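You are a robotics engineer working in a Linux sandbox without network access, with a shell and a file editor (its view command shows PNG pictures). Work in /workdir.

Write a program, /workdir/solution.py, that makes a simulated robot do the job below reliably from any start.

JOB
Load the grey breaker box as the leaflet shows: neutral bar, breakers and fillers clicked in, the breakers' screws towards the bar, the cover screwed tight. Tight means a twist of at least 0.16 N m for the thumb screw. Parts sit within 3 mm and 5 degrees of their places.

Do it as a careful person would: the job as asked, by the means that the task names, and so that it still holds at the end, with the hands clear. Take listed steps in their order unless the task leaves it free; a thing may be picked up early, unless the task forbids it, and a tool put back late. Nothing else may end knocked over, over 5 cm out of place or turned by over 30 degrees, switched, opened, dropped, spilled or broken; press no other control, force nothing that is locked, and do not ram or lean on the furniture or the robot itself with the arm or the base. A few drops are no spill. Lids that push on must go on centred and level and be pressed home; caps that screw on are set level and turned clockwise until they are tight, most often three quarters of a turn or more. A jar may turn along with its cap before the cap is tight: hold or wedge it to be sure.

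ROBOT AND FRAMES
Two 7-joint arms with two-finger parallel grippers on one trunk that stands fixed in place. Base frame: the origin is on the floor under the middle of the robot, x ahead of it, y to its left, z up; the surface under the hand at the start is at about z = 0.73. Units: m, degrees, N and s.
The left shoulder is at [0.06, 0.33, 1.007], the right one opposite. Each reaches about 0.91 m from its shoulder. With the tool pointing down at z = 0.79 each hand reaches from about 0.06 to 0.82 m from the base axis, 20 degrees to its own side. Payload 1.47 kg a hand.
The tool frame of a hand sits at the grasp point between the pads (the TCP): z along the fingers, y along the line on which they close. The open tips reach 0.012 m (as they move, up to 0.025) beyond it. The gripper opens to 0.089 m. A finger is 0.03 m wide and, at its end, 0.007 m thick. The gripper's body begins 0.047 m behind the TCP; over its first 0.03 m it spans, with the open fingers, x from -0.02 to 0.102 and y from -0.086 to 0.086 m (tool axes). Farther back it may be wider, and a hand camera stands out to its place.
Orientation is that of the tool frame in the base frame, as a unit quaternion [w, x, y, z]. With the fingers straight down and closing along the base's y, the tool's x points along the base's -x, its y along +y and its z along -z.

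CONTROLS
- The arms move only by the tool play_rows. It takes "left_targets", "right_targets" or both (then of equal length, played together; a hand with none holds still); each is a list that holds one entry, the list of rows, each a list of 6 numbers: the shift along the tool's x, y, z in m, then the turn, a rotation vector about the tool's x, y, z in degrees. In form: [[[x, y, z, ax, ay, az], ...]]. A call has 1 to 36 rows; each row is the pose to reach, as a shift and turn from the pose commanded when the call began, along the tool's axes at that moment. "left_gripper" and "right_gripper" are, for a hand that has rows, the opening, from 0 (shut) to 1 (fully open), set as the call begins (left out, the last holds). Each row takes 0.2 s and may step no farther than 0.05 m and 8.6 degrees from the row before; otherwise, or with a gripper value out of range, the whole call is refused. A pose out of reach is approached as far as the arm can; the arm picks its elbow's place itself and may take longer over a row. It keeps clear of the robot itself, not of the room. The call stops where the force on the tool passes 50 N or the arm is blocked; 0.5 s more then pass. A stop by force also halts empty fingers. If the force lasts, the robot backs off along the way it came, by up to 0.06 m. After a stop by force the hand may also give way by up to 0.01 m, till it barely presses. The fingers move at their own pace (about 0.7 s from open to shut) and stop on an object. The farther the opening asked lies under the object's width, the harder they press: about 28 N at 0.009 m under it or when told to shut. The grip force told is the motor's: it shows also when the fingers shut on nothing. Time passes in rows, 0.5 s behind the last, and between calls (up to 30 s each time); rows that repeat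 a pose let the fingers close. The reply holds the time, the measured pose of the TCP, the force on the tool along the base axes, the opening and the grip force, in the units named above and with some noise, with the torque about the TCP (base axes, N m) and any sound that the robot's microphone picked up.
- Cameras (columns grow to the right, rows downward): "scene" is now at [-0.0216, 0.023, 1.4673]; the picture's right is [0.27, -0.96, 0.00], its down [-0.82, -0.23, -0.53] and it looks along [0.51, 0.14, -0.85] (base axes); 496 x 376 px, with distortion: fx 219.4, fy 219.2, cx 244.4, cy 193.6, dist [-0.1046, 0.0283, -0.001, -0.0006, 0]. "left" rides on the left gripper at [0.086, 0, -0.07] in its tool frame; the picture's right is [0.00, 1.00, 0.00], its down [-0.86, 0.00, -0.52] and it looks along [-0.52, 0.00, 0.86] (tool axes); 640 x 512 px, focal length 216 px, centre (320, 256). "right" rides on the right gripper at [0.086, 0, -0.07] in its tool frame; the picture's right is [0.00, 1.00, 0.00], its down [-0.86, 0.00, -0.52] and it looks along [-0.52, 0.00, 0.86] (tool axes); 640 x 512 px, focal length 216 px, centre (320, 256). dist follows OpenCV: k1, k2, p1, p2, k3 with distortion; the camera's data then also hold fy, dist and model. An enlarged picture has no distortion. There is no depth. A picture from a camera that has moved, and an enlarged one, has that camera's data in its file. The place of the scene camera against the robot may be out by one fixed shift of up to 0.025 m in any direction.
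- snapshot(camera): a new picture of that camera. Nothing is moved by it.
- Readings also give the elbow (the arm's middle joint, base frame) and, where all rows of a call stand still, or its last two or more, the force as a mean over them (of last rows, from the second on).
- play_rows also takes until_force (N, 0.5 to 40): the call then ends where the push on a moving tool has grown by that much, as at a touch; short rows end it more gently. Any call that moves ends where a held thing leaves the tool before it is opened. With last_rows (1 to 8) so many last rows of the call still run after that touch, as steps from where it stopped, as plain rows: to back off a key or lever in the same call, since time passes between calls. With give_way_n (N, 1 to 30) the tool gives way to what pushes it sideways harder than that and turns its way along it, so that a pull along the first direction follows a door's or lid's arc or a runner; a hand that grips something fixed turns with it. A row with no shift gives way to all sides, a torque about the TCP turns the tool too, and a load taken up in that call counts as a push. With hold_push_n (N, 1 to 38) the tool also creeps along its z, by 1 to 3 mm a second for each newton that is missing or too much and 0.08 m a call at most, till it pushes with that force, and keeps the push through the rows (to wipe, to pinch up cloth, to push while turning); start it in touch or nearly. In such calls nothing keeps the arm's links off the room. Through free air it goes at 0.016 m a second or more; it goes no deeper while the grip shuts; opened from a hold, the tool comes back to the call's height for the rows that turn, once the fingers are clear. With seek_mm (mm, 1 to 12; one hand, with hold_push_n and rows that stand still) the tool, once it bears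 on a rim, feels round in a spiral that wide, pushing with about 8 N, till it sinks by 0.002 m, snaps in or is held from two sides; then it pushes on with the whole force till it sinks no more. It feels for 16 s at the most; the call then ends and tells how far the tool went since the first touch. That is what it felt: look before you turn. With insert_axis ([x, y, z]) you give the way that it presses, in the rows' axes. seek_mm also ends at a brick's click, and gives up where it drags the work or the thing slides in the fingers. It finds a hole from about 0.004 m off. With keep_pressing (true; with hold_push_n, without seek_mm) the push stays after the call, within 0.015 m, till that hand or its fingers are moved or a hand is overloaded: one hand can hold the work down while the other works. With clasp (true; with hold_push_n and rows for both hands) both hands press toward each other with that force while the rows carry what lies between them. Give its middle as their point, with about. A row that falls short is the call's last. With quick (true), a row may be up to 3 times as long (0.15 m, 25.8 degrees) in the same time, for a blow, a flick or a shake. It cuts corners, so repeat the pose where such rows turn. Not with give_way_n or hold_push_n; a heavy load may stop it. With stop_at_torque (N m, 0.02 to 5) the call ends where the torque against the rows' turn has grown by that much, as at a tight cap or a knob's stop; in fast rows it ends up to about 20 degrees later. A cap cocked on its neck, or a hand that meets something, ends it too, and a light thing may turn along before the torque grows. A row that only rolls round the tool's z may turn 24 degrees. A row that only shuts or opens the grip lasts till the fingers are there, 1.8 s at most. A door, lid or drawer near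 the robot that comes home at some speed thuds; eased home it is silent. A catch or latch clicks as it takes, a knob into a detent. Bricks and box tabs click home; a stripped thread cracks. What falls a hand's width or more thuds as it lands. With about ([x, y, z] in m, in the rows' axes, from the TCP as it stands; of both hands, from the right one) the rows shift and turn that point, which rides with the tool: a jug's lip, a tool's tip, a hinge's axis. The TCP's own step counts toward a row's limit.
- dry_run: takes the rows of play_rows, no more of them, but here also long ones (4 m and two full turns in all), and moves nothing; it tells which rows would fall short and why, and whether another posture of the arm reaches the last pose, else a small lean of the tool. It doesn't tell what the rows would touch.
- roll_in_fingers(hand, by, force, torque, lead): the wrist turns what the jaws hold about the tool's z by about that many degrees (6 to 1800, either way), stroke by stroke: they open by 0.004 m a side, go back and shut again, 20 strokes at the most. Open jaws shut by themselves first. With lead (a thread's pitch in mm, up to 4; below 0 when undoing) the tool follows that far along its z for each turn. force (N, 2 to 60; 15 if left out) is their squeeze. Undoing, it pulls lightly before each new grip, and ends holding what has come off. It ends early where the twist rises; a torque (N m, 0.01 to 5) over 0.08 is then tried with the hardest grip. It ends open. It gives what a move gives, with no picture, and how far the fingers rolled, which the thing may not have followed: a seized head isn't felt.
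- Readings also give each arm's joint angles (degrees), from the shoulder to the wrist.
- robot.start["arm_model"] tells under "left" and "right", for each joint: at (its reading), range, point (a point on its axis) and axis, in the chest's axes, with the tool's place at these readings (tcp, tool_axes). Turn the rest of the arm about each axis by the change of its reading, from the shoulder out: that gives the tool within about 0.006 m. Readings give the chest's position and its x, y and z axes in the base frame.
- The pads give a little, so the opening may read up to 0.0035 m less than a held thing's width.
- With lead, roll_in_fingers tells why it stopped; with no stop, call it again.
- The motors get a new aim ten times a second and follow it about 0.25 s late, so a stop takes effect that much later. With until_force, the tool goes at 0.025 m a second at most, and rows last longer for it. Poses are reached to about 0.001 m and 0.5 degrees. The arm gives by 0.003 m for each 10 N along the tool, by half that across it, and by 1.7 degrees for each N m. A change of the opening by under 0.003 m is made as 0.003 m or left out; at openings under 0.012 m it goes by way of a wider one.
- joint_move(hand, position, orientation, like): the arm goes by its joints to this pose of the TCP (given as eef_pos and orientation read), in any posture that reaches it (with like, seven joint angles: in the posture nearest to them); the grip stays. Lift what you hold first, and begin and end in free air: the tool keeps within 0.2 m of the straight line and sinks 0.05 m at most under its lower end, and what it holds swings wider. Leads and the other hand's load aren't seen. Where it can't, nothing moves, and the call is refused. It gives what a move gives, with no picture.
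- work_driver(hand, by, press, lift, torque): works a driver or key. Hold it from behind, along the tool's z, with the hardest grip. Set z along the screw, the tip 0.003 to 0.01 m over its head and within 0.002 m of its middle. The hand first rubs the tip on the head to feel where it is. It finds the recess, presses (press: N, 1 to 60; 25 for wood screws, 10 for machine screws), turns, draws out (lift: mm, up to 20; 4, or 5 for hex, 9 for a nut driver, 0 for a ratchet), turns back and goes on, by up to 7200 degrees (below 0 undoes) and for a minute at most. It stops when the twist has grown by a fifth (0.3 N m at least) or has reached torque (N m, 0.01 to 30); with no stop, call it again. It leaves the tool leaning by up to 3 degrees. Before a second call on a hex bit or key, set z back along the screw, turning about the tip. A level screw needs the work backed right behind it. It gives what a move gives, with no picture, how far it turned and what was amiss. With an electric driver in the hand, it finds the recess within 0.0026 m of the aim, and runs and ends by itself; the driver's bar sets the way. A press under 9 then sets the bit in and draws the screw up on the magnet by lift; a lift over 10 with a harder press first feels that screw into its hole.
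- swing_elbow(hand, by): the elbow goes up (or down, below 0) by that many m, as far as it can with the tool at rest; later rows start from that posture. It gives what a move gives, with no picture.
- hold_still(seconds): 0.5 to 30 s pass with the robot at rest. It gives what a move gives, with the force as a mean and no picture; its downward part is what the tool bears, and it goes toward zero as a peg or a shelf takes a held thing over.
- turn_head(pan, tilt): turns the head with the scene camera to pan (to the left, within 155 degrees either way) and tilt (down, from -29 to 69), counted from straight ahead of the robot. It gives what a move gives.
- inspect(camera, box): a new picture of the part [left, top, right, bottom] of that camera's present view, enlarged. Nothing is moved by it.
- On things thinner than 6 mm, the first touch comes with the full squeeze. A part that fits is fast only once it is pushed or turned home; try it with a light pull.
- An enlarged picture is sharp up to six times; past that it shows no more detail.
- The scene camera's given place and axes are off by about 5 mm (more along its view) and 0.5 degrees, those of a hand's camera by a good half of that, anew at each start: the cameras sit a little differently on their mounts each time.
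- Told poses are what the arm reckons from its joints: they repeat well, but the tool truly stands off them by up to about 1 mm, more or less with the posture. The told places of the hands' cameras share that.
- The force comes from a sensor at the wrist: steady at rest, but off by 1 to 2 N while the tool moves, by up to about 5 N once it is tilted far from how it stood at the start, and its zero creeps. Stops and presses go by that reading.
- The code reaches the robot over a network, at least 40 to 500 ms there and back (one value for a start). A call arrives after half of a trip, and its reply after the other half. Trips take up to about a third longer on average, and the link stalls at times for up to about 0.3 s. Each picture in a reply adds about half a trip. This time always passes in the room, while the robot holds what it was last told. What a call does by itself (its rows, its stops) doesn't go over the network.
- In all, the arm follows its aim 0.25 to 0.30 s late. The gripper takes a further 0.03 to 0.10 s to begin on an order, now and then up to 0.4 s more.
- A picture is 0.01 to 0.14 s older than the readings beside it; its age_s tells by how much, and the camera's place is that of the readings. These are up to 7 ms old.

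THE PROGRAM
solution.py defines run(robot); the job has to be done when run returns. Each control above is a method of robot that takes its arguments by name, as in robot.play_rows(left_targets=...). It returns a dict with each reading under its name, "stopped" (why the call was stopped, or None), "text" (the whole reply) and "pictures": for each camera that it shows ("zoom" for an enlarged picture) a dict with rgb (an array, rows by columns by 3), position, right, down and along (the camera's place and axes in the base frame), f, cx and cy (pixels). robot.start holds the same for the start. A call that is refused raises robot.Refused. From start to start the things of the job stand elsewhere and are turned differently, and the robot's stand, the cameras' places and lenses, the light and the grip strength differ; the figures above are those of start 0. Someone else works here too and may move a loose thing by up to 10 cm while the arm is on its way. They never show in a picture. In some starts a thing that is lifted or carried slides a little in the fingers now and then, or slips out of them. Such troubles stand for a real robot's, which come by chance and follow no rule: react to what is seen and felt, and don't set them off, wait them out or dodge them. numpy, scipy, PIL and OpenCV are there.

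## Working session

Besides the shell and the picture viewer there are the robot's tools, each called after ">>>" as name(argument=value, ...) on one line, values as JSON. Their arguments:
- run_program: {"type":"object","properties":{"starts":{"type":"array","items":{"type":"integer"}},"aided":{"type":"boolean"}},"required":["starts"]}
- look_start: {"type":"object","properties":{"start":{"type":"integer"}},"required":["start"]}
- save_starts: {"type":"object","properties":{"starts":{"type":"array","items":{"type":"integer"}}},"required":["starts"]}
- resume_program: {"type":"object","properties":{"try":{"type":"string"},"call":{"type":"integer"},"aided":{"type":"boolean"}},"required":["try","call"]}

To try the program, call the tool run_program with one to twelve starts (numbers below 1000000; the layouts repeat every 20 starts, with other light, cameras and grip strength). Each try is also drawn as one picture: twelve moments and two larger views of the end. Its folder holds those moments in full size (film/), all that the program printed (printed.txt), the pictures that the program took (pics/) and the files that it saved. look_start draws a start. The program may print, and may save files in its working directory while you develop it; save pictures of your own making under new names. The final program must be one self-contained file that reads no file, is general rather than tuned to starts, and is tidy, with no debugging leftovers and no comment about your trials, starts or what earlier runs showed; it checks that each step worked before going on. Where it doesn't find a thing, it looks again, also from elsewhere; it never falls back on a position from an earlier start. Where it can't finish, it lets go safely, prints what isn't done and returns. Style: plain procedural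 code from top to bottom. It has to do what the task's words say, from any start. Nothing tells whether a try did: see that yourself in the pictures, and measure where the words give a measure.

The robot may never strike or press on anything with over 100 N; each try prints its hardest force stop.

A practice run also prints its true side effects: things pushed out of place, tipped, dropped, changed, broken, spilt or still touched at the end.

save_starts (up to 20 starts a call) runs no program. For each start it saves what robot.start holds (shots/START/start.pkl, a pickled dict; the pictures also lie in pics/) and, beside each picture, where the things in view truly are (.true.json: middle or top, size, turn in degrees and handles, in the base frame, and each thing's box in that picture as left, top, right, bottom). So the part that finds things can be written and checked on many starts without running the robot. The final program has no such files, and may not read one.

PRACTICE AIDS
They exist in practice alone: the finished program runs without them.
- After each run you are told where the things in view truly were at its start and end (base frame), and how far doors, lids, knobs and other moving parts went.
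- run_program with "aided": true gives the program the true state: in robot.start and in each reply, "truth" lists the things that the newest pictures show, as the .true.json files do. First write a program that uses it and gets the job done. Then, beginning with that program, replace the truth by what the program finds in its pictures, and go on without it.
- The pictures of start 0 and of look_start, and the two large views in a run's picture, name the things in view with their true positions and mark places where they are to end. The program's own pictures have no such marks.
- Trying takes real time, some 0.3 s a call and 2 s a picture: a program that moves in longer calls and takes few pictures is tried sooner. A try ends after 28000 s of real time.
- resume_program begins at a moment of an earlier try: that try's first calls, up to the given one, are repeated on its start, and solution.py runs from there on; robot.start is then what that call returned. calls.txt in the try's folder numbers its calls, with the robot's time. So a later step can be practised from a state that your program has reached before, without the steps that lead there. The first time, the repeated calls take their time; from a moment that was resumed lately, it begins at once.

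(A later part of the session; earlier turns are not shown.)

```bash
cd /workdir; cat src/f_looking.py src/d_clearance.py src/k_handling.py
```

```text
# ---------------------------------------------------------------- taking pictures

CAMERA = frame([[0.0, -0.856, -0.517], [1.0, 0.0, 0.0], [0.0, -0.517, 0.856]], (0.086, 0.0, -0.070))


def hand_shapes(world):
    return [(gripper_shape(round(reading(world, hand, "grip_width") / MM)), tool(world, hand)) for hand in HANDS]


def look(world, hand, target=None, radius=0.0):
    """A picture from the hand's camera; with a target, enlarged to the ball of that radius about it."""
    if target is None:
        picture = act(world, "snapshot", camera=hand)["pictures"][hand]
    else:
        lens = {"camera": tool(world, hand) @ CAMERA @ world["mounts"][hand], "f": world["focus"][hand],
                "centre": np.array([320.0, 256.0])}
        spot, depth = pixels(lens, np.asarray(target))
        half = np.clip(1.3 * radius * lens["f"] * (1 + ((spot - lens["centre"]) ** 2).sum() / lens["f"] ** 2) ** 0.7
                       / max(depth, 0.02), 55, 315) * np.array([1.0, 0.8])
        corner = np.clip(spot - half, 0, 2 * (lens["centre"] - half))
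        box = [int(edge) for edge in np.r_[corner, corner + 2 * half]]
        picture = act(world, "inspect", camera=hand, box=box)["pictures"]["zoom"]
    axes = Rotation.from_matrix(np.c_[picture["right"], picture["down"], picture["along"]]).as_matrix()
    told = frame(axes, picture["position"])
    return {"rgb": np.asarray(picture["rgb"]), "hand": hand, "told": told, "camera": told @ world["mounts"][hand],
            "f": picture["f"], "centre": np.array([picture["cx"], picture["cy"]]) - 0.5, "blurred": {},
            "hands": hand_shapes(world)}


def hovering(x, y, z, yaw, tip=0.0):
    """The tool pointing down at a point, its camera toward the robot at yaw 0; tip lifts the camera's gaze."""
    return shift(x, y, z) @ turn("z", yaw) @ turn("y", tip) @ DOWN


def first_stops():
    return [(hovering(0.52, left, 0.99, 270, 10), hovering(0.52, right, 0.99, 90, 10))
            for left, right in ((0.16, -0.34), (0.34, -0.17), (0.54, 0.0))]


def board_stops(board):
    """Stops that show the near half of the board from two more sides."""
    def over(along, back, z, yaw, tip):
        x, y, _ = carry(board, (along, back, 0.0))
        return hovering(min(x, 0.56), y, z, yaw, tip)
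    pairs = (-0.08, 0.36), (0.10, 0.54), (0.28, 0.72)
    return ([(over(left, -0.17, 0.95, 180, 12), over(right, -0.17, 0.95, 180, 12)) for left, right in pairs]
            + [(over(left, -0.10, 0.95, 90, 8), over(right, -0.10, 0.95, 270, 8))
               for left, right in ((0.20, 0.70), (0.02, 0.52), (-0.16, 0.34))])


# ---------------------------------------------------------------- keeping clear

def boxes_of(scene):
    """The plain boxes of (shape, pose) pairs: their middles, axes and half sizes."""
    return (np.vstack([carry(pose, form["box middles"]) for form, pose in scene]),
            np.vstack([np.tile(pose[:3, :3], (len(form["box middles"]), 1, 1)) for form, pose in scene]),
            np.vstack([form["box halves"] for form, _ in scene]))


def clearance(form, poses, scene, limit=0.012):
    """For each pose of the shape, its least gap to the scene (below 0: they overlap), up to limit."""
    poses = np.reshape(poses, (-1, 4, 4))
    result = np.full(len(poses), limit)
    if not scene or not len(poses):
        return result
    middles, axes, halves = boxes_of(scene)
    for own_middle, own_half in zip(form["box middles"], form["box halves"]):
        offsets = middles[None] - (poses[:, :3, :3] @ own_middle + poses[:, :3, 3])[:, None]
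        theirs = np.einsum("pbi,bij->pbj", offsets, axes)
        near = (np.abs(theirs) - halves).max(2) < np.linalg.norm(own_half) + limit
        which, box = np.nonzero(near & (result > -0.003)[:, None])
        own = np.einsum("ni,nij->nj", offsets[which, box], poses[which, :3, :3])
        cosines = np.swapaxes(poses[which, :3, :3], 1, 2) @ axes[box]
        sizes, other = np.abs(cosines), halves[box]
        gaps = np.maximum((np.abs(own) - own_half - np.einsum("nij,nj->ni", sizes, other)).max(1),
                          (np.abs(theirs[which, box]) - other - own_half @ sizes).max(1))
        for i, j in np.ndindex(3, 3):
            i1, i2, j1, j2 = (i + 1) % 3, (i + 2) % 3, (j + 1) % 3, (j + 2) % 3
            gap = (np.abs(own[:, i2] * cosines[:, i1, j] - own[:, i1] * cosines[:, i2, j])
                   - own_half[i1] * sizes[:, i2, j] - own_half[i2] * sizes[:, i1, j]
                   - other[:, j1] * sizes[:, i, j2] - other[:, j2] * sizes[:, i, j1])
            sine = np.sqrt(np.maximum(1 - cosines[:, i, j] ** 2, 1e-9))
            gaps = np.where(sine > 0.05, np.maximum(gaps, gap / sine), gaps)
        np.minimum.at(result, which, gaps)
    return result


# ---------------------------------------------------------------- taking, passing on and setting down

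def same_place(thing, first, second):
    distance, angle = apart(first, second, SHAPES[thing["kind"]]["middle"])
    return distance < 0.004 and angle < 5


def let_go(world, hand, back=0.08):
    """Opens the fingers a little and draws the hand back along them."""
    for thing in in_state(world, hand):
        thing.update(pose=pose_of(world, thing), state="loose")
    set_fingers(world, {hand: opened(reading(world, hand, "grip_width"))})
    go_straight(world, hand, tool(world, hand) @ shift(z=-back))


def close_in(world, hand, thing, index):
    """Goes in from the backed-off pose and grips the thing by that grasp."""
    grasp, width, _, use = (column[index] for column in grasps(thing["kind"]))
    goal = pose_of(world, thing) @ grasp
    move(world, {hand: backed_off(goal)}, rest=0)
    move(world, {hand: goal}, rest=3, until_force=6)
    if 0.0007 < apart(tool(world, hand), goal)[0] < 0.003:
        move(world, {hand: goal})
    if apart(tool(world, hand), goal)[0] < 0.003:
        set_fingers(world, {hand: 0.0})
        if -0.004 < reading(world, hand, "grip_width") - width < 0.003:
            thing.update(state=hand, grip=grasp, width=width, use=use)
            return
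        set_fingers(world, {hand: opened(width)})
    move(world, {hand: backed_off(tool(world, hand))})
    if thing["state"] == "loose":
        thing["state"] = "lost"
    raise Mishap(f"the {hand} hand missed the {thing['kind']}")


def take(world, hand, thing, index):
    """Grips a loose thing after a fresh look. Tells whether it did; not so if the thing lies otherwise than planned."""
    grasp, width = (column[index] for column in grasps(thing["kind"])[:2])
    planned = thing["pose"]
    park(world, OTHER[hand])
    set_fingers(world, {hand: opened(width)})
    travel(world, hand, backed_off(planned @ grasp), [planned @ grasp])
    wide = look(world, hand)
    check_place(world, thing, [close_up(world, hand, thing) if thing["kind"] in MAIN_CLASS else wide])
    about = [other for other in small_loose(world) if other is not thing
             and np.linalg.norm(middle_of(world, other) - (planned @ grasp)[:3, 3]) < 0.2]
    if world["mishaps"] < 3 and note_missing(world, [wide], about):
        raise Mishap("the things round about have been moved")
    if not same_place(thing, planned, thing["pose"]):
        return False
    close_in(world, hand, thing, index)
    return True


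def twist(world, thing, degrees):
    """Turns a held screw clockwise about its axis."""
    start = tool(world, thing["state"])
    go(world, thing["state"], [start @ step for step in twists(thing["grip"], *np.linspace(0, degrees, 8)[1:])])


def comes_free(world, thing, degrees=0):
    """Raises a held thing a little, gently, with a twist if need be. If it is caught, the tool goes back."""
    hand, start = thing["state"], tool(world, thing["state"])
    raised = shift(z=0.008) @ start @ twists(thing["grip"], degrees)[0]
    most = 6 if thing["kind"] in MAIN_CLASS else 14
    stopped = move(world, {hand: raised}, step=0.001, rest=1, until_force=most)["stopped"]
    check_hold(world, hand)
    if stopped:
        move(world, {hand: shift(z=start[2, 3] - tool(world, hand)[2, 3]) @ tool(world, hand)})
    return not stopped


def lift(world, thing):
    """Lifts a thing just gripped, unless it is caught. A screw in a hole is turned off the thread as it goes."""
    hand = thing["state"]
    if in_hole(thing):
        twist(world, thing, -45)
    if not comes_free(world, thing, -15 if in_hole(thing) else 0):
        let_go(world, hand)
        raise Mishap(f"the {thing['kind']} is caught")
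    go_straight(world, hand, shift(z=0.077) @ tool(world, hand))


def hand_over(world, thing, index):
    """Passes a held thing to the other hand, unless a look shows that it sits otherwise than planned."""
    giver, taker = thing["state"], OTHER[thing["state"]]
    grasp, width = (column[index] for column in grasps(thing["kind"])[:2])
    planned = meeting_poses(world, giver, thing["grip"], grasp[None])[0]
    park(world, taker)
    set_fingers(world, {taker: opened(width)})
    travel(world, giver, planned @ thing["grip"])
    travel(world, taker, backed_off(planned @ grasp), [planned @ grasp])
    act(world, "hold_still", seconds=0.5)
    check_hold(world, giver)
    check_grip(world, thing, [close_up(world, hand, thing) for hand in HANDS])
    if same_place(thing, planned, pose_of(world, thing)):
        close_in(world, taker, thing, index)
        let_go(world, giver, 0.1)
        check_hold(world, taker)


def fetch(world, thing, goals, use, depth=0):
    """Gets a thing into a hand that can put it at one of the goals. Gives that goal."""
    for _ in range(8):
        _, steps, goal = plan(world, thing, goals, use)
        if not steps and depth < 2:
            make_way(world, thing, goals, use, depth + 1)
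        elif not steps:
            break
        elif thing["state"] == "loose":
            hand, index = steps[0]
            if take(world, hand, thing, index):
                lift(world, thing)
        elif len(steps) > 1:
            hand_over(world, thing, steps[1][1])
        else:
            park(world, OTHER[thing["state"]])
            return goal
    if thing["state"] == "loose":
        thing["state"] = "lost"
    raise Mishap(f"no way is found to bring the {thing['kind']} to its place")


def aside_goals(world, thing, reserved=()):
    """Free places for a thing, as it lies. A screw is tipped toward lying on its tip and its head's rim."""
    kind, up, lies = thing["kind"], pose_of(world, thing)[2, :3], resting_poses(thing["kind"])[:3]
    if thing["state"] == "loose":
        lies = [max(resting_poses(kind), key=lambda lie: lie[2, :3] @ up)]
        reserved = [*reserved, (SHAPES[kind], thing["pose"])]
    if kind == "screw":
        lies = [lying(kind, "x", degrees) for degrees in (55, 35)]
        if up[2] < -0.3:
            lies = [shift(z=0.008) @ lying(kind, "x", 110)]
        if thing["state"] in HANDS:
            spin = heading(thing["grip"] @ turn("z", 90))
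            lies = [lie @ turn("z", half - spin) for lie in lies for half in (0, 180)]
    return free_places(world, thing, [turn("z", yaw) @ lie for lie in lies for yaw in range(0, 360, 45)], reserved)


def make_way(world, thing, goals, use, depth):
    """Where a thing cannot be brought to its goals, moves a neighbour that is in the way, or else the thing."""
    if thing["state"] == "loose":
        distances = [(np.linalg.norm(middle_of(world, other) - middle_of(world, thing)), other)
                     for other in small_loose(world) if other is not thing and other["kind"] != "screw"]
        near = [other for distance, other in sorted(distances, key=lambda pair: pair[0]) if distance < 0.14]
        for ignored in [[other] for other in near] + [near] * bool(near):
            if plan(world, thing, goals, use, ignored)[1]:
                for other in ignored:
                    if plan(world, other, aside_goals(world, other), CARRY)[1]:
                        return set_down(world, other, aside_goals(world, other), depth)
    set_down(world, thing, aside_goals(world, thing), depth)


def set_down(world, thing, goals, depth=0):
    """Brings a thing to one of the goals and leaves it there."""
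    if not goals:
        raise Mishap(f"there is no room for the {thing['kind']}")
    goal = fetch(world, thing, goals, CARRY, depth)
    hand = thing["state"]
    travel(world, hand, shift(z=0.085) @ goal @ thing["grip"], [goal @ thing["grip"]])
    if thing["kind"] in MAIN_CLASS:
        check_grip(world, thing, [close_up(world, hand, thing)])
    idle = force_on(world, hand)
    go_straight(world, hand, shift(z=0.075) @ goal @ thing["grip"])
    move(world, {hand: shift(z=0.008) @ goal @ thing["grip"]}, until_force=6)
    height = lower_to_touch(world, hand, goal @ thing["grip"])
    ease_off(world, hand, idle)
    if height > 0.006:
        go_straight(world, hand, shift(z=0.08) @ tool(world, hand))
        raise Mishap(f"something lies where the {thing['kind']} was to go")
    let_go(world, hand)
    thing["pose"] = goal
    if thing["kind"] == "screw":
        thing["state"] = "lost"
        raise Mishap("the screw had to be laid down")
```

```bash
cd /workdir; cat src/b_shapes.py; cat dev/t33.py; cat dev/t34.py
```

```text
# ---------------------------------------------------------------- shapes of the things (mm)

# Colours as log brightness, log red/green and log blue/green.
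COLOURS = {
    "board": (4.80, 0.24, -0.32), "black": (3.95, 0.02, 0.00), "grey": (4.85, 0.00, 0.03),
    "white": (5.35, 0.01, -0.03), "red": (4.35, 1.15, -0.10), "blue": (4.30, -0.55, 0.65),
    "green": (4.35, -0.65, -0.55), "copper": (4.45, 0.60, -0.55), "wood": (5.10, 0.12, -0.38),
    "hole": (4.00, 0.12, -0.15), "hand": (3.60, 0.02, 0.00), "shade": (4.10, 0.00, 0.03),
    "tray": (3.70, 0.02, 0.00)}
COLOUR_INDEX = {name: index for index, name in enumerate(COLOURS)}
COLOUR_TABLE = np.array(list(COLOURS.values()))

PITCH = 25.4
SLOT_Y = 15.2
SLOT_Z = 12.5
HOLDER_Y = -52.2
HOLDER_Z = 30.0
RIM_Z = 62.0
COVER_TOP = 9.0
COVER_SEAT = shift(z=0.056)
BOARD = (-175, 685), (-255, 105), (-12, 0)
HOLES = [(-146.5, -71.5), (146.5, 71.5), (146.5, -71.5), (-146.5, 71.5)]


def solid(corners, colour):
    """A convex solid: its planes, and its edges with the normals of the two faces at each."""
    corners = np.array(corners, float) * MM
    hull = ConvexHull(corners)
    normals = hull.equations[:, :3]
    edges = [(*corners[np.delete(face, k)], normals[i], normals[j])
             for i, face in enumerate(hull.simplices) for k, j in enumerate(hull.neighbors[i])
             if i < j and normals[i] @ normals[j] < 0.99999]
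    planes = np.unique(np.round(hull.equations, 6) + 0.0, axis=0)
    return {"corners": corners, "faces": corners[hull.simplices], "normals": normals,
            "planes": planes, "edges": np.array(edges), "colour": COLOUR_INDEX[colour]}


def block(x, y, z, colour, top=(0, 0), foot=(0, 0)):
    """A box over the ranges x, y, z; top and foot are chamfers as (inset, height)."""
    levels = {(z[0], foot[0]), (z[0] + foot[1], 0), (z[1] - top[1], 0), (z[1], top[0])}
    return solid([(a, b, height) for height, inset in sorted(levels)
                  for a in (x[0] + inset, x[1] - inset) for b in (y[0] + inset, y[1] - inset)], colour)


def drum(x, y, radius, z, colour, sides=12, chamfer=0):
    angles = np.arange(sides) * 2 * np.pi / sides
    radius = radius * 2 / (1 + np.cos(np.pi / sides))
    levels = {(z[0], radius), (z[1] - chamfer, radius), (z[1], radius - chamfer)}
    return solid([(x + size * np.cos(a), y + size * np.sin(a), height)
                  for height, size in sorted(levels) for a in angles], colour)


def span(half, middle=0.0):
    return middle - half, middle + half


def shape(solids, boxes, spacing=3.0):
    """Solids for seeing, sampled along their edges, and plain boxes for keeping clear."""
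    planes = np.tile([0.0, 0.0, 0.0, -1.0], (len(solids), max(len(s["planes"]) for s in solids), 1))
    samples, owners = [], []
    for index, piece in enumerate(solids):
        planes[index, :len(piece["planes"])] = piece["planes"]
        for start, end, first, second in piece["edges"]:
            length = np.linalg.norm(end - start)
            count = max(round(length / (spacing * MM)), int(length > 1.2 * MM))
            for share in (np.arange(count) + 0.5) / max(count, 1):
                samples.append((start + share * (end - start), (end - start) / length, first, second))
                owners.append(index)
    corners = np.vstack([s["corners"] for s in solids])
    middle = (corners.min(0) + corners.max(0)) / 2
    limits = np.array(boxes, float) * MM
    return {"solids": solids, "planes": planes, "colours": np.array([s["colour"] for s in solids]),
            "samples": np.array(samples), "owners": np.array(owners),
            "corners": corners[ConvexHull(corners).vertices], "middle": middle,
            "radius": np.linalg.norm(corners - middle, axis=1).max(),
            "box middles": limits.mean(2), "box halves": (limits[:, :, 1] - limits[:, :, 0]) / 2}


def breaker_shape(poles, colour):
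    """x across, y along (the screw at -y), z up from the foot."""
    half = (poles * PITCH - 0.6) / 2
    toggle = span(half - 5), (3.2, 11.8), (63.2, 72.5)
    solids = [block(span(half), span(37.5), (0, 45), "black", top=(1, 2), foot=(2, 6)),
              block(span(half), span(22), (45, 63.2), colour, top=(1, 2)),
              block(*toggle, "black", top=(0.8, 2))]
    solids += [drum((pole - (poles - 1) / 2) * PITCH, -30, 4.3, (45, 47), "white") for pole in range(poles)]
    return shape(solids, [(span(half), span(37.5), (0, 45)), (span(half), span(22), (45, 63.2)), toggle])


def housing_shape():
    """x along the row of slots, y away from the neutral bar, z up from the underside."""
    walls = [(span(160), (-85, -81.5), (0, RIM_Z)), (span(160), (81.5, 85), (0, RIM_Z)),
             ((-160, -156.5), span(81.5), (0, RIM_Z)), ((156.5, 160), span(81.5), (0, RIM_Z))]
    floor = span(156.5), span(81.5), (0, 4)
    bosses = [(span(10, x), span(10, y), (RIM_Z - 20, RIM_Z)) for x, y in HOLES]
    rails = [(span(132), span(2.8, SLOT_Y + side * 40.6), (4, 20)) for side in (-1, 1)]
    tray = span(128), span(38.5, SLOT_Y), (4, 11.6)
    holder = span(59), span(9, HOLDER_Y), (4, HOLDER_Z)
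    clips = [(span(10.5, end * 45), span(1.7, HOLDER_Y + side * 7.3), (HOLDER_Z, 36))
             for end in (-1, 1) for side in (-1, 1)]
    solids = [block(*box, "grey") for box in walls + bosses]
    solids += [block(*floor, "shade"), block(*tray, "tray"), block(*holder, "tray")]
    solids += [block(*box, "tray", top=(2, 4)) for box in rails]
    solids += [block(span(1, k * PITCH), span(38.5, SLOT_Y), (11.6, 17), "tray") for k in range(-5, 6)]
    solids += [block(span(7, (k - 4.5) * PITCH), span(11, 33.6), (11.6, 11.7), "copper")
               for k in range(10)]
    solids += [drum(x, y, 3.1, (RIM_Z, RIM_Z + 0.05), "hole") for x, y in HOLES]
    inside = span(131), span(43, SLOT_Y), (4, 20)
    return shape(solids, walls + bosses + clips + [floor, inside, holder], spacing=6.0)


def cover_shape():
    """Axes as the housing's, z up from the lower edge of its lip."""
    z = (0, COVER_TOP)
    window = span(23, SLOT_Y)
    plate = [(span(164), (-89, window[0]), z), (span(164), (window[1], 89), z),
             ((-164, -128), window, z), ((128, 164), window, z)]
    handles = [(span(5.6, end * 149), span(25), (COVER_TOP, 29)) for end in (-1, 1)]
    solids = [block(x, y, (COVER_TOP - 0.7, COVER_TOP), "grey") for x, y, _ in plate]
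    solids += [block(span(164), sorted((side * 86, side * 89)), z, "grey") for side in (-1, 1)]
    solids += [block(sorted((end * 161, end * 164)), span(86), z, "grey") for end in (-1, 1)]
    solids += [block(*box, "black", top=(1, 1)) for box in handles]
    solids += [block(span(100), span(20, -45), (COVER_TOP, COVER_TOP + 0.1), "white")]
    solids += [drum(x, y, 3.5, (COVER_TOP, COVER_TOP + 0.05), "hole") for x, y in HOLES]
    return shape(solids, plate + handles, spacing=6.0)


def bar_shape():
    """x along, z up from the underside (the screws on top)."""
    body = span(55), span(5), (0, 16)
    screws = [drum(k * 11.6, 0, 3, (16, 18), "white", 8) for k in range(-4, 5)]
    return shape([block(*body, "white", foot=(0.8, 1.2))] + screws, [body])


def filler_shape():
    boxes = [(span(10.5), span(22.5), (0, 8.5)), (span(12.2), span(26.9), (8.5, 11)), (span(7), span(13), (11, 27))]
    return shape([block(*box, "black", top=(1, 1) if box is boxes[2] else (0, 0)) for box in boxes], boxes, 2.0)


def screw_shape():
    """z up from the tip of the shank."""
    solids = [drum(0, 0, 2.4, (0, 8.5), "white", 8), drum(0, 0, 6.8, (8.5, 13), "white", 16),
              drum(0, 0, 11.4, (13, 24.5), "black", 24, 1.3)]
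    return shape(solids, [(span(3), span(3), (0, 13)), (span(11.5), span(11.5), (13, 25))], 2.0)


def board_shape():
    """The board under the kit, in the axes of the cover on its rest, z up from the board's face."""
    rests = [(span(5, end * 110), span(75), (0, 20)) for end in (-1, 1)]
    x, y, z = rack = span(40, 614.5), span(40, 5), (0, 20)
    between_holes = np.array([(-40, -33), (-19, 19), (33, 40)])
    bars = [(band + 614.5, y, z) for band in between_holes] + [(x, band + 5, z) for band in between_holes]
    solids = [block(*BOARD, "board")] + [block(*box, "wood") for box in rests + [rack]]
    return shape(solids, bars + rests, spacing=10.0)


def plain_shape(*boxes):
    return shape([block(*box, "wood") for box in boxes], boxes, spacing=500.0)


SHAPES = {"red": breaker_shape(1, "red"), "blue": breaker_shape(1, "blue"), "green": breaker_shape(2, "green"),
          "housing": housing_shape(), "cover": cover_shape(), "bar": bar_shape(),
          "filler": filler_shape(), "screw": screw_shape(), "board": board_shape()}
GROUND = plain_shape(BOARD, ((-330, 845), (-268, 330), (-60, -12)))
LEAFLET = plain_shape(((-170, 620), (0, 60), (0, 380)))


def tip_depth(width):
    """How far the fingertips reach beyond the TCP at this opening."""
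    return np.sqrt(0.055 ** 2 - (width / 2 - 0.009) ** 2) - 0.030


def gripper_boxes(width):
    """The fingers, their links, the body, the camera and the wrist in the tool frame (mm)."""
    gap, tip = width / 2 / MM, tip_depth(width) / MM
    knuckle = np.interp(gap, (0, 13, 26, 44.5), (51, 64, 74, 86))
    front = np.interp(gap, (0, 13, 26, 44.5), (-32, -36, -42, -52))
    finger = [(span(15), (gap, gap + 7), (tip - 39, tip)),
              (span(8.5), (gap + 7, gap + 13), (tip - 40, tip - 9)),
              (span(14), (max(gap - 3, 0), gap + 19), (-48, tip - 39)),
              (span(12), (gap + 19, gap + 33), (-62, tip - 45)),
              (span(7), (gap + 33, knuckle), (-90, front))]
    boxes = finger + [(x, (-y[1], -y[0]), z) for x, y, z in finger]
    return boxes + [((-24, 32), span(52), (-85, -47)), (span(38), span(52), (-160, -85)),
                    ((-59, -30), span(17), (-122, -80)), ((70, 111), span(14), (-102, -65)),
                    ((36, 88), span(8), (-128, -86)), (span(50), span(50), (-290, -160))]


@functools.cache
def gripper_shape(millimetres):
    boxes = gripper_boxes(millimetres * MM)
    return shape([block(*box, "hand") for box in boxes], boxes, spacing=200.0)
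from lib import *
from multiprocessing import Pool
def one(r):
    V,marks,final=load_log(r); st=marks[0][2]; w=world_of(st); views=[v for v in V if v['call']<=marks[0][1]]; remount(views,st)
    small=[t for t in w['things'] if t['kind'] in MAIN_CLASS]; t0=time.time()
    found=find_loose([t['kind'] for t in small],views,scene_of(w,*small))
    d=[min([np.linalg.norm(carry(p,SHAPES[k]['middle'])-middle_of(w,t)) for t in small if t['kind']==k and t['state']=='loose']+[1]) for k,p in found]
    return r,len(found),len([t for t in small if t['state']=='loose']),[(k,round(x*1000)) for (k,p),x in zip(found,d) if x>0.002],round(time.time()-t0)
if __name__=='__main__':
    for x in Pool(4).imap(one,[r.split('/')[-1] for r in sorted(glob.glob('/workdir/runs/02[17]_start*'))]): print(*x)
from lib import *
_fg=fit_guess
def fit_guess(kind,lies,views,scene,th):
    p,m=_fg(kind,lies,views,scene,th)
    if p is not None and m>0.25: print('  ',kind,th,'%.2f %.2f'%(lies[0][0],m),np.round(carry(p,SHAPES[kind]['middle'])*1000),np.round(p[2,:3],2),'gap %.1f'%(1000*clearance(SHAPES[kind],p,scene[1:])[0]))
    return p,m
import lib; lib.fit_guess=fit_guess
for r in sys.argv[1:]:
    V,marks,final=load_log(r); st=marks[0][2]; w=world_of(st); views=[v for v in V if v['call']<=marks[0][1]]; remount(views,st)
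    small=[t for t in w['things'] if t['kind'] in MAIN_CLASS]
    print(r,[(t['kind'],np.round(middle_of(w,t)*1000).astype(int).tolist()) for t in small if t['kind'] in('blue','red','filler')])
    found=find_loose([t['kind'] for t in small],views,scene_of(w,*small)); print([k for k,p in found])
```

```bash
cd /workdir; cat src/h_world.py | head -3; cat src/j_travel.py
```

```text
# ---------------------------------------------------------------- what is known about the things


# ---------------------------------------------------------------- getting about

PARKED_JOINTS = (-20, -31, -10, 140, -6, 71, -27)


def least_gaps(world, hand, poses):
    """The clearance of the hand and of what it holds at each pose."""
    poses, (own, other) = np.array(poses), hand_shapes(world)[::int(SIDE[hand])]
    scene = fixtures(world) + shapes_of(world, small_loose(world) + in_state(world, OTHER[hand])) + [other]
    riders = [(own[0], poses)] + [(SHAPES[thing["kind"]], poses @ inverse(thing["grip"]))
                                  for thing in in_state(world, hand)]
    return np.min([clearance(form, places, scene, 0.015) for form, places in riders], 0)


def within_reach(world, hand, poses):
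    rows = rows_for(tool(world, hand), poses[::-(len(poses) // 30 + 1)][::-1])
    return "every row is in reach" in act(world, "dry_run", **{f"{hand}_targets": rows})["text"]


def check_hold(world, hand):
    for thing in in_state(world, hand):
        if reading(world, hand, "grip_width") < thing["width"] - 0.005:
            thing.update(pose=pose_of(world, thing), fell=middle_of(world, thing), state="lost")
            raise Mishap(f"the {thing['kind']} has slipped out of the {hand} hand")


def go(world, hand, poses, **options):
    """Follows the poses; being stopped on the way is a mishap."""
    reply = follow(world, {hand: poses}, rest=3, **options)
    check_hold(world, hand)
    if reply["stopped"]:
        raise Mishap(f"the {hand} hand was stopped: {reply['stopped']}")


def go_straight(world, hand, goal, **options):
    go(world, hand, way(tool(world, hand), goal), **options)


def find_way(world, hand, goal, onward=()):
    """Takes the hand to the goal, clear of all things, if it can go on to the onward poses from there."""
    start, roll = tool(world, hand), roll_to(world, hand, goal)
    least = min(0.012, least_gaps(world, hand, [start, goal]).min() - 0.002)
    for level in (0.0, 0.92, 0.96, 1.01):
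        up, over = (shift(z=max(level - pose[2, 3], 0)) @ pose for pose in (start, goal))
        legs = [(start, up, 0.0), (up, over, roll), (over, goal, 0.0)]
        if least_gaps(world, hand, [pose for leg in legs for pose in way(*leg, 0.018)]).min() < least:
            continue
        poses = [pose for leg in legs if not np.array_equal(*leg[:2]) for pose in way(*leg)] or [goal]
        if within_reach(world, hand, poses + [pose for leg in zip([goal, *onward], onward) for pose in way(*leg)]):
            go(world, hand, poses)
            distance, angle = apart(tool(world, hand), goal)
            return distance < 0.008 and angle < 3
    return False


def park(world, hand):
    """Takes the hand out of the way, and the arm to the posture with its elbow up, if need be by a detour."""
    goal = hovering(0.33, SIDE[hand] * 0.5, 1.0, 180)
    for ahead, inward in ((0.0, 0.0), (0.24, 0.16), (0.3, 0.16), (0.0, 0.0)):
        start = shift(ahead, -SIDE[hand] * inward) @ goal
        if apart(tool(world, hand), start)[0] > 0.02 and not find_way(world, hand, start):
            go_straight(world, hand, shift(z=max(0.99 - tool(world, hand)[2, 3], 0)) @ tool(world, hand))
        try:
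            if np.abs(reading(world, hand, "joint angles") - PARKED_JOINTS).max() > 25:
                act(world, "joint_move", hand=hand, position=goal[:3, 3].tolist(), like=list(PARKED_JOINTS),
                    orientation=Rotation.from_matrix(goal[:3, :3]).as_quat(scalar_first=True).tolist())
            break
        except world["robot"].Refused:
            act(world, "swing_elbow", hand=hand, by=0.3)
    check_hold(world, hand)


def travel(world, hand, goal, onward=()):
    """Takes the hand to the goal; by way of its parking place if the arm is twisted or finds no way."""
    if abs(reading(world, hand, "joint angles")[2]) < 70 and find_way(world, hand, goal, onward):
        return
    park(world, hand)
    if not find_way(world, hand, goal, onward):
        world["barred"][hand].append(goal)
        raise Mishap(f"the {hand} hand finds no way to its goal")


def force_on(world, hand):
    return reading(world, hand, "contact_force")


def push_step(world, hand, idle, depth):
    """Lowers the tool's aim by depth, and gives way to the force from the side."""
    x, y, _ = 0.0003 * (force_on(world, hand) - idle)
    follow(world, {hand: [shift(*np.multiply((x, y, -depth), share)) @ tool(world, hand) for share in (0.5, 1)]}, 1)


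def ease_off(world, hand, idle):
    """Raises the tool's aim until it bears no more than the idle force."""
    for _ in range(5):
        excess = (force_on(world, hand) - idle)[2]
        if excess < 2:
            break
        push_step(world, hand, idle, -0.00045 * excess)


def lower_to_touch(world, hand, goal):
    """Lowers the tool gently to a little under the goal. Gives how far above it the tool was stopped."""
    move(world, {hand: shift(z=-0.005) @ goal}, step=0.0015, until_force=4)
    check_hold(world, hand)
    return tool(world, hand)[2, 3] - goal[2, 3]


# ---------------------------------------------------------------- looking for the things

def sweep(world, stops):
    """Takes a picture with each empty hand at each stop, given as poses for the left hand and the right."""
    hands, views = [hand for hand in HANDS if not in_state(world, hand)], []
    for poses in stops:
        move(world, {hand: poses[HANDS.index(hand)] for hand in hands}, rest=3)
        views += [look(world, hand) for hand in hands]
    return views


def levelled(pose, height):
    return shift(*pose[:2, 3], height) @ turn("z", heading(pose))


def locate_large(world, thing, views):
    pose, match = find_large(thing["kind"], views, fittings_of(world, thing))
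    if match > 0.25:
        thing.update(pose=pose, state="loose")


def locate_small(world, views):
    lost = [thing for thing in in_state(world, "lost") if thing["kind"] in MAIN_CLASS]
    if lost:
        for kind, pose in find_loose([thing["kind"] for thing in lost], views, scene_of(world)):
            thing = next(thing for thing in in_state(world, "lost") if thing["kind"] == kind)
            thing.update(pose=right_way_round(kind, pose, views, scene_of(world), 0.0), state="loose")


def calibrate(world, views):
    things = [thing for thing in in_state(world, "loose") if abs(thing["pose"][2, :3]).max() > 0.9999]
    scene = shapes_of(world, things) + scene_of(world, *things)
    world["mounts"], poses = fit_mounts(scene, len(things), views)
    for thing, pose in zip(things, poses):
        thing["pose"] = pose


def survey(world):
    """Finds the housing, the cover and the board, how the cameras sit, and then the small things."""
    housing, cover, views = world["housing"], world["cover"], []
    for ahead in (0.0, 0.07, -0.08):
        views += sweep(world, [[shift(x=ahead) @ pose for pose in stop] for stop in first_stops()])
        for thing in (housing, cover):
            locate_large(world, thing, views)
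        if housing["state"] == cover["state"] == "loose":
            break
    else:
        raise Mishap("the housing and the cover are not both to be seen")
    world["board"] = levelled(cover["pose"], BOARD_Z)
    views += sweep(world, board_stops(world["board"]))
    calibrate(world, views)
    world["board"] = board = levelled(cover["pose"], BOARD_Z)
    locate_small(world, views)
    calibrate(world, views)
    back = carry(inverse(board) @ housing["pose"], SHAPES["housing"]["corners"])[:, 1].max()
    world["leaflet"] = board @ shift(y=max(back, 0.12), z=-0.012) @ turn("x", -27)
    near = carry(board, (0.33, -0.14, 0.0))
    world["meeting"] = np.array([np.clip(near[0], 0.36, 0.48), 0.02, 0.93])


def refit(world, thing, start, views, prior, reaches=(6, 3, 1.5)):
    """Fits a loose thing to the views, the housing with all that is seated in it."""
    fittings = fittings_of(world, thing)
    scene = scene_of(world, thing, *(in_state(world, "seated") if fittings else ()))
    return fit(SHAPES[thing["kind"]], start, views, scene, prior, reaches, fittings)


def note_missing(world, views, things):
    """Marks those things as lost that the views ought to show well but do not. Tells whether there are any."""
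    missing = []
    for thing in things:
        form, pose, scene = SHAPES[thing["kind"]], thing["pose"], scene_of(world, thing)
        whole = [view for view in views if in_picture(view, *pixels(view, carry(pose, form["corners"]))).all()]
        if (sum(len(outline(form, pose, view, scene)[0]) for view in whole) > 40
                and refit(world, thing, pose, whole, stiffness((2, 2, 0.5), (0.2, 0.2, 2)), (3, 1.5))[1] < 0.3):
            missing.append(thing)
    for thing in missing:
        thing["state"] = "lost"
    return bool(missing)


def locate_on_cover(world, views):
    """Looks for lost screws in the free holes, and for screws and fillers that lie on the cover."""
    for hole in world["free holes"]:
        lost = [thing for thing in in_state(world, "lost") if thing["kind"] == "screw"]
        if lost and not screw_standing(world, hole):
            pose, match = refit(world, lost[0], hole_goals(world, hole)[0], views, stiffness((1, 1, 3), [0.02] * 3))
            if match > 0.5:
                lost[0].update(pose=pose, state="loose", studied=True)
    for thing in in_state(world, "lost"):
        if MAIN_CLASS.get(thing["kind"]) == "black":
            face = placed(pose_of(world, world["cover"]), z=COVER_TOP)
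            pose, match = find_on_cover(thing["kind"], face, views, scene_of(world))
            if match > 0.5:
                thing.update(pose=pose, state="loose")


def look_round(world, spot):
    """Pictures of a spot from all the sides that an empty hand can reach."""
    hand = min(HANDS, key=lambda hand: np.linalg.norm(SHOULDERS[hand] - spot) + len(in_state(world, hand)))
    views = []
    for yaw in range(0, 360, 60):
        stop = hovering(*spot[:2], 0.93, yaw) @ shift(x=0.04)
        if np.isfinite(strain(world, hand, stop)) and find_way(world, hand, stop):
            views.append(look(world, hand))
    park(world, hand)
    return views


def search(world):
    """Looks where things fell and over the board, from more and more sides, until no thing is missing."""
    for hand in HANDS:
        park(world, hand)
    views = [view for thing in in_state(world, "lost") if "fell" in thing for view in look_round(world, thing["fell"])]
    for stops in (board_stops(world["board"]), first_stops()):
        views += sweep(world, stops)
        note_missing(world, views, in_state(world, "loose"))
        for thing in in_state(world, "lost"):
            thing["studied"] = thing["kind"] in BREAKERS
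            if thing["kind"] not in MAIN_CLASS:
                locate_large(world, thing, views)
        if world["cover"]["state"] == "seated" and world["housing"]["state"] == "loose":
            locate_on_cover(world, views)
        locate_small(world, views)
        if not in_state(world, "lost"):
            break
    world["searched"] = True


def close_up(world, hand, thing, more=0.015):
    return look(world, hand, middle_of(world, thing), SHAPES[thing["kind"]]["radius"] + more)


def check_place(world, thing, views):
    """Brings the pose of a thing that lies loose up to date."""
    start, prior = thing["pose"], RESTING
    if thing["kind"] not in MAIN_CLASS:
        start, prior = levelled(start, BOARD_Z if thing is world["housing"] else start[2, 3]), ABOUT_RESTING
    pose, match = refit(world, thing, start, views, prior)
    if match < 0.35:
        thing["state"] = "lost"
        raise Mishap(f"the {thing['kind']} is not where it was")
    thing["pose"] = right_way_round(thing["kind"], pose, views, scene_of(world, thing), 0.6)


def check_grip(world, thing, views):
    """Finds how a held thing sits in the fingers: it may have slid along the pads or turned between them."""
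    form, scene, own = SHAPES[thing["kind"]], scene_of(world, thing), tool(world, thing["state"])

    def best_fit(play, slips, reaches):
        starts = [own @ shift(x, 0, z) @ turn("y", angle) @ inverse(thing["grip"]) for x, z, angle in slips]
        return max((fit(form, start, views, scene, stiffness(*play, own[:3, :3]), reaches) for start in starts),
                   key=lambda found: found[1])

    screw = thing["kind"] == "screw"
    play = ((0.6, 0.5, 10), (0.3, 0.5, 0.3)) if screw else ((1.5, 0.7, 10), (0.3, 3, 0.3))
    pose, match = best_fit(play, [(0, z, 0) for z in (0, 0.005, 0.01)], (4, 3, 2, 1.5))
    if match < 0.62 and not screw:
        slips = [(x, z, angle) for x, z in ((0, 0), (0, 0.008), (0.008, 0), (-0.008, 0))
                 for angle in (-24, -12, 0, 12, 24)]
        other, better = best_fit(((10, 1, 10), (0.5, 20, 0.5)), slips, (6, 3, 1.5))
        if better > match + 0.15:
            pose, match = other, better
    if match > 0.35:
        if thing["kind"] in BREAKERS:
            pose = right_way_round(thing["kind"], pose, views, scene, 0.5)
        thing["grip"] = inverse(pose) @ own


def study(world, thing):
    """Looks at a thing closely from two sides to tell how it lies: the bar by its screws, others by their outline."""
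    kind, middle, views = thing["kind"], middle_of(world, thing), []
    hand = min(HANDS, key=lambda hand: np.linalg.norm(SHOULDERS[hand] - middle))
    park(world, OTHER[hand])
    set_fingers(world, {hand: FULL_WIDTH})
    for side in (90, -90):
        asides = np.array([0, -35, 35, -70, 70])
        stops = np.array([hovering(*middle[:2], middle[2] + 0.133, heading(thing["pose"]) + side + aside)
                          for aside in asides])
        travel(world, hand, stops[np.argmin(strain(world, hand, stops) + 9 * (np.abs(asides) > 45))])
        views.append(close_up(world, hand, thing))
    scene = scene_of(world, thing)
    if kind != "bar":
        thing["pose"] = fit_resting(kind, [thing["pose"], *all_lies(kind, middle, scene)], views, scene)[0]
    check_place(world, thing, views)
    thing.update(pose=right_way_round(kind, thing["pose"], views, scene, 0.0), studied=True)
```

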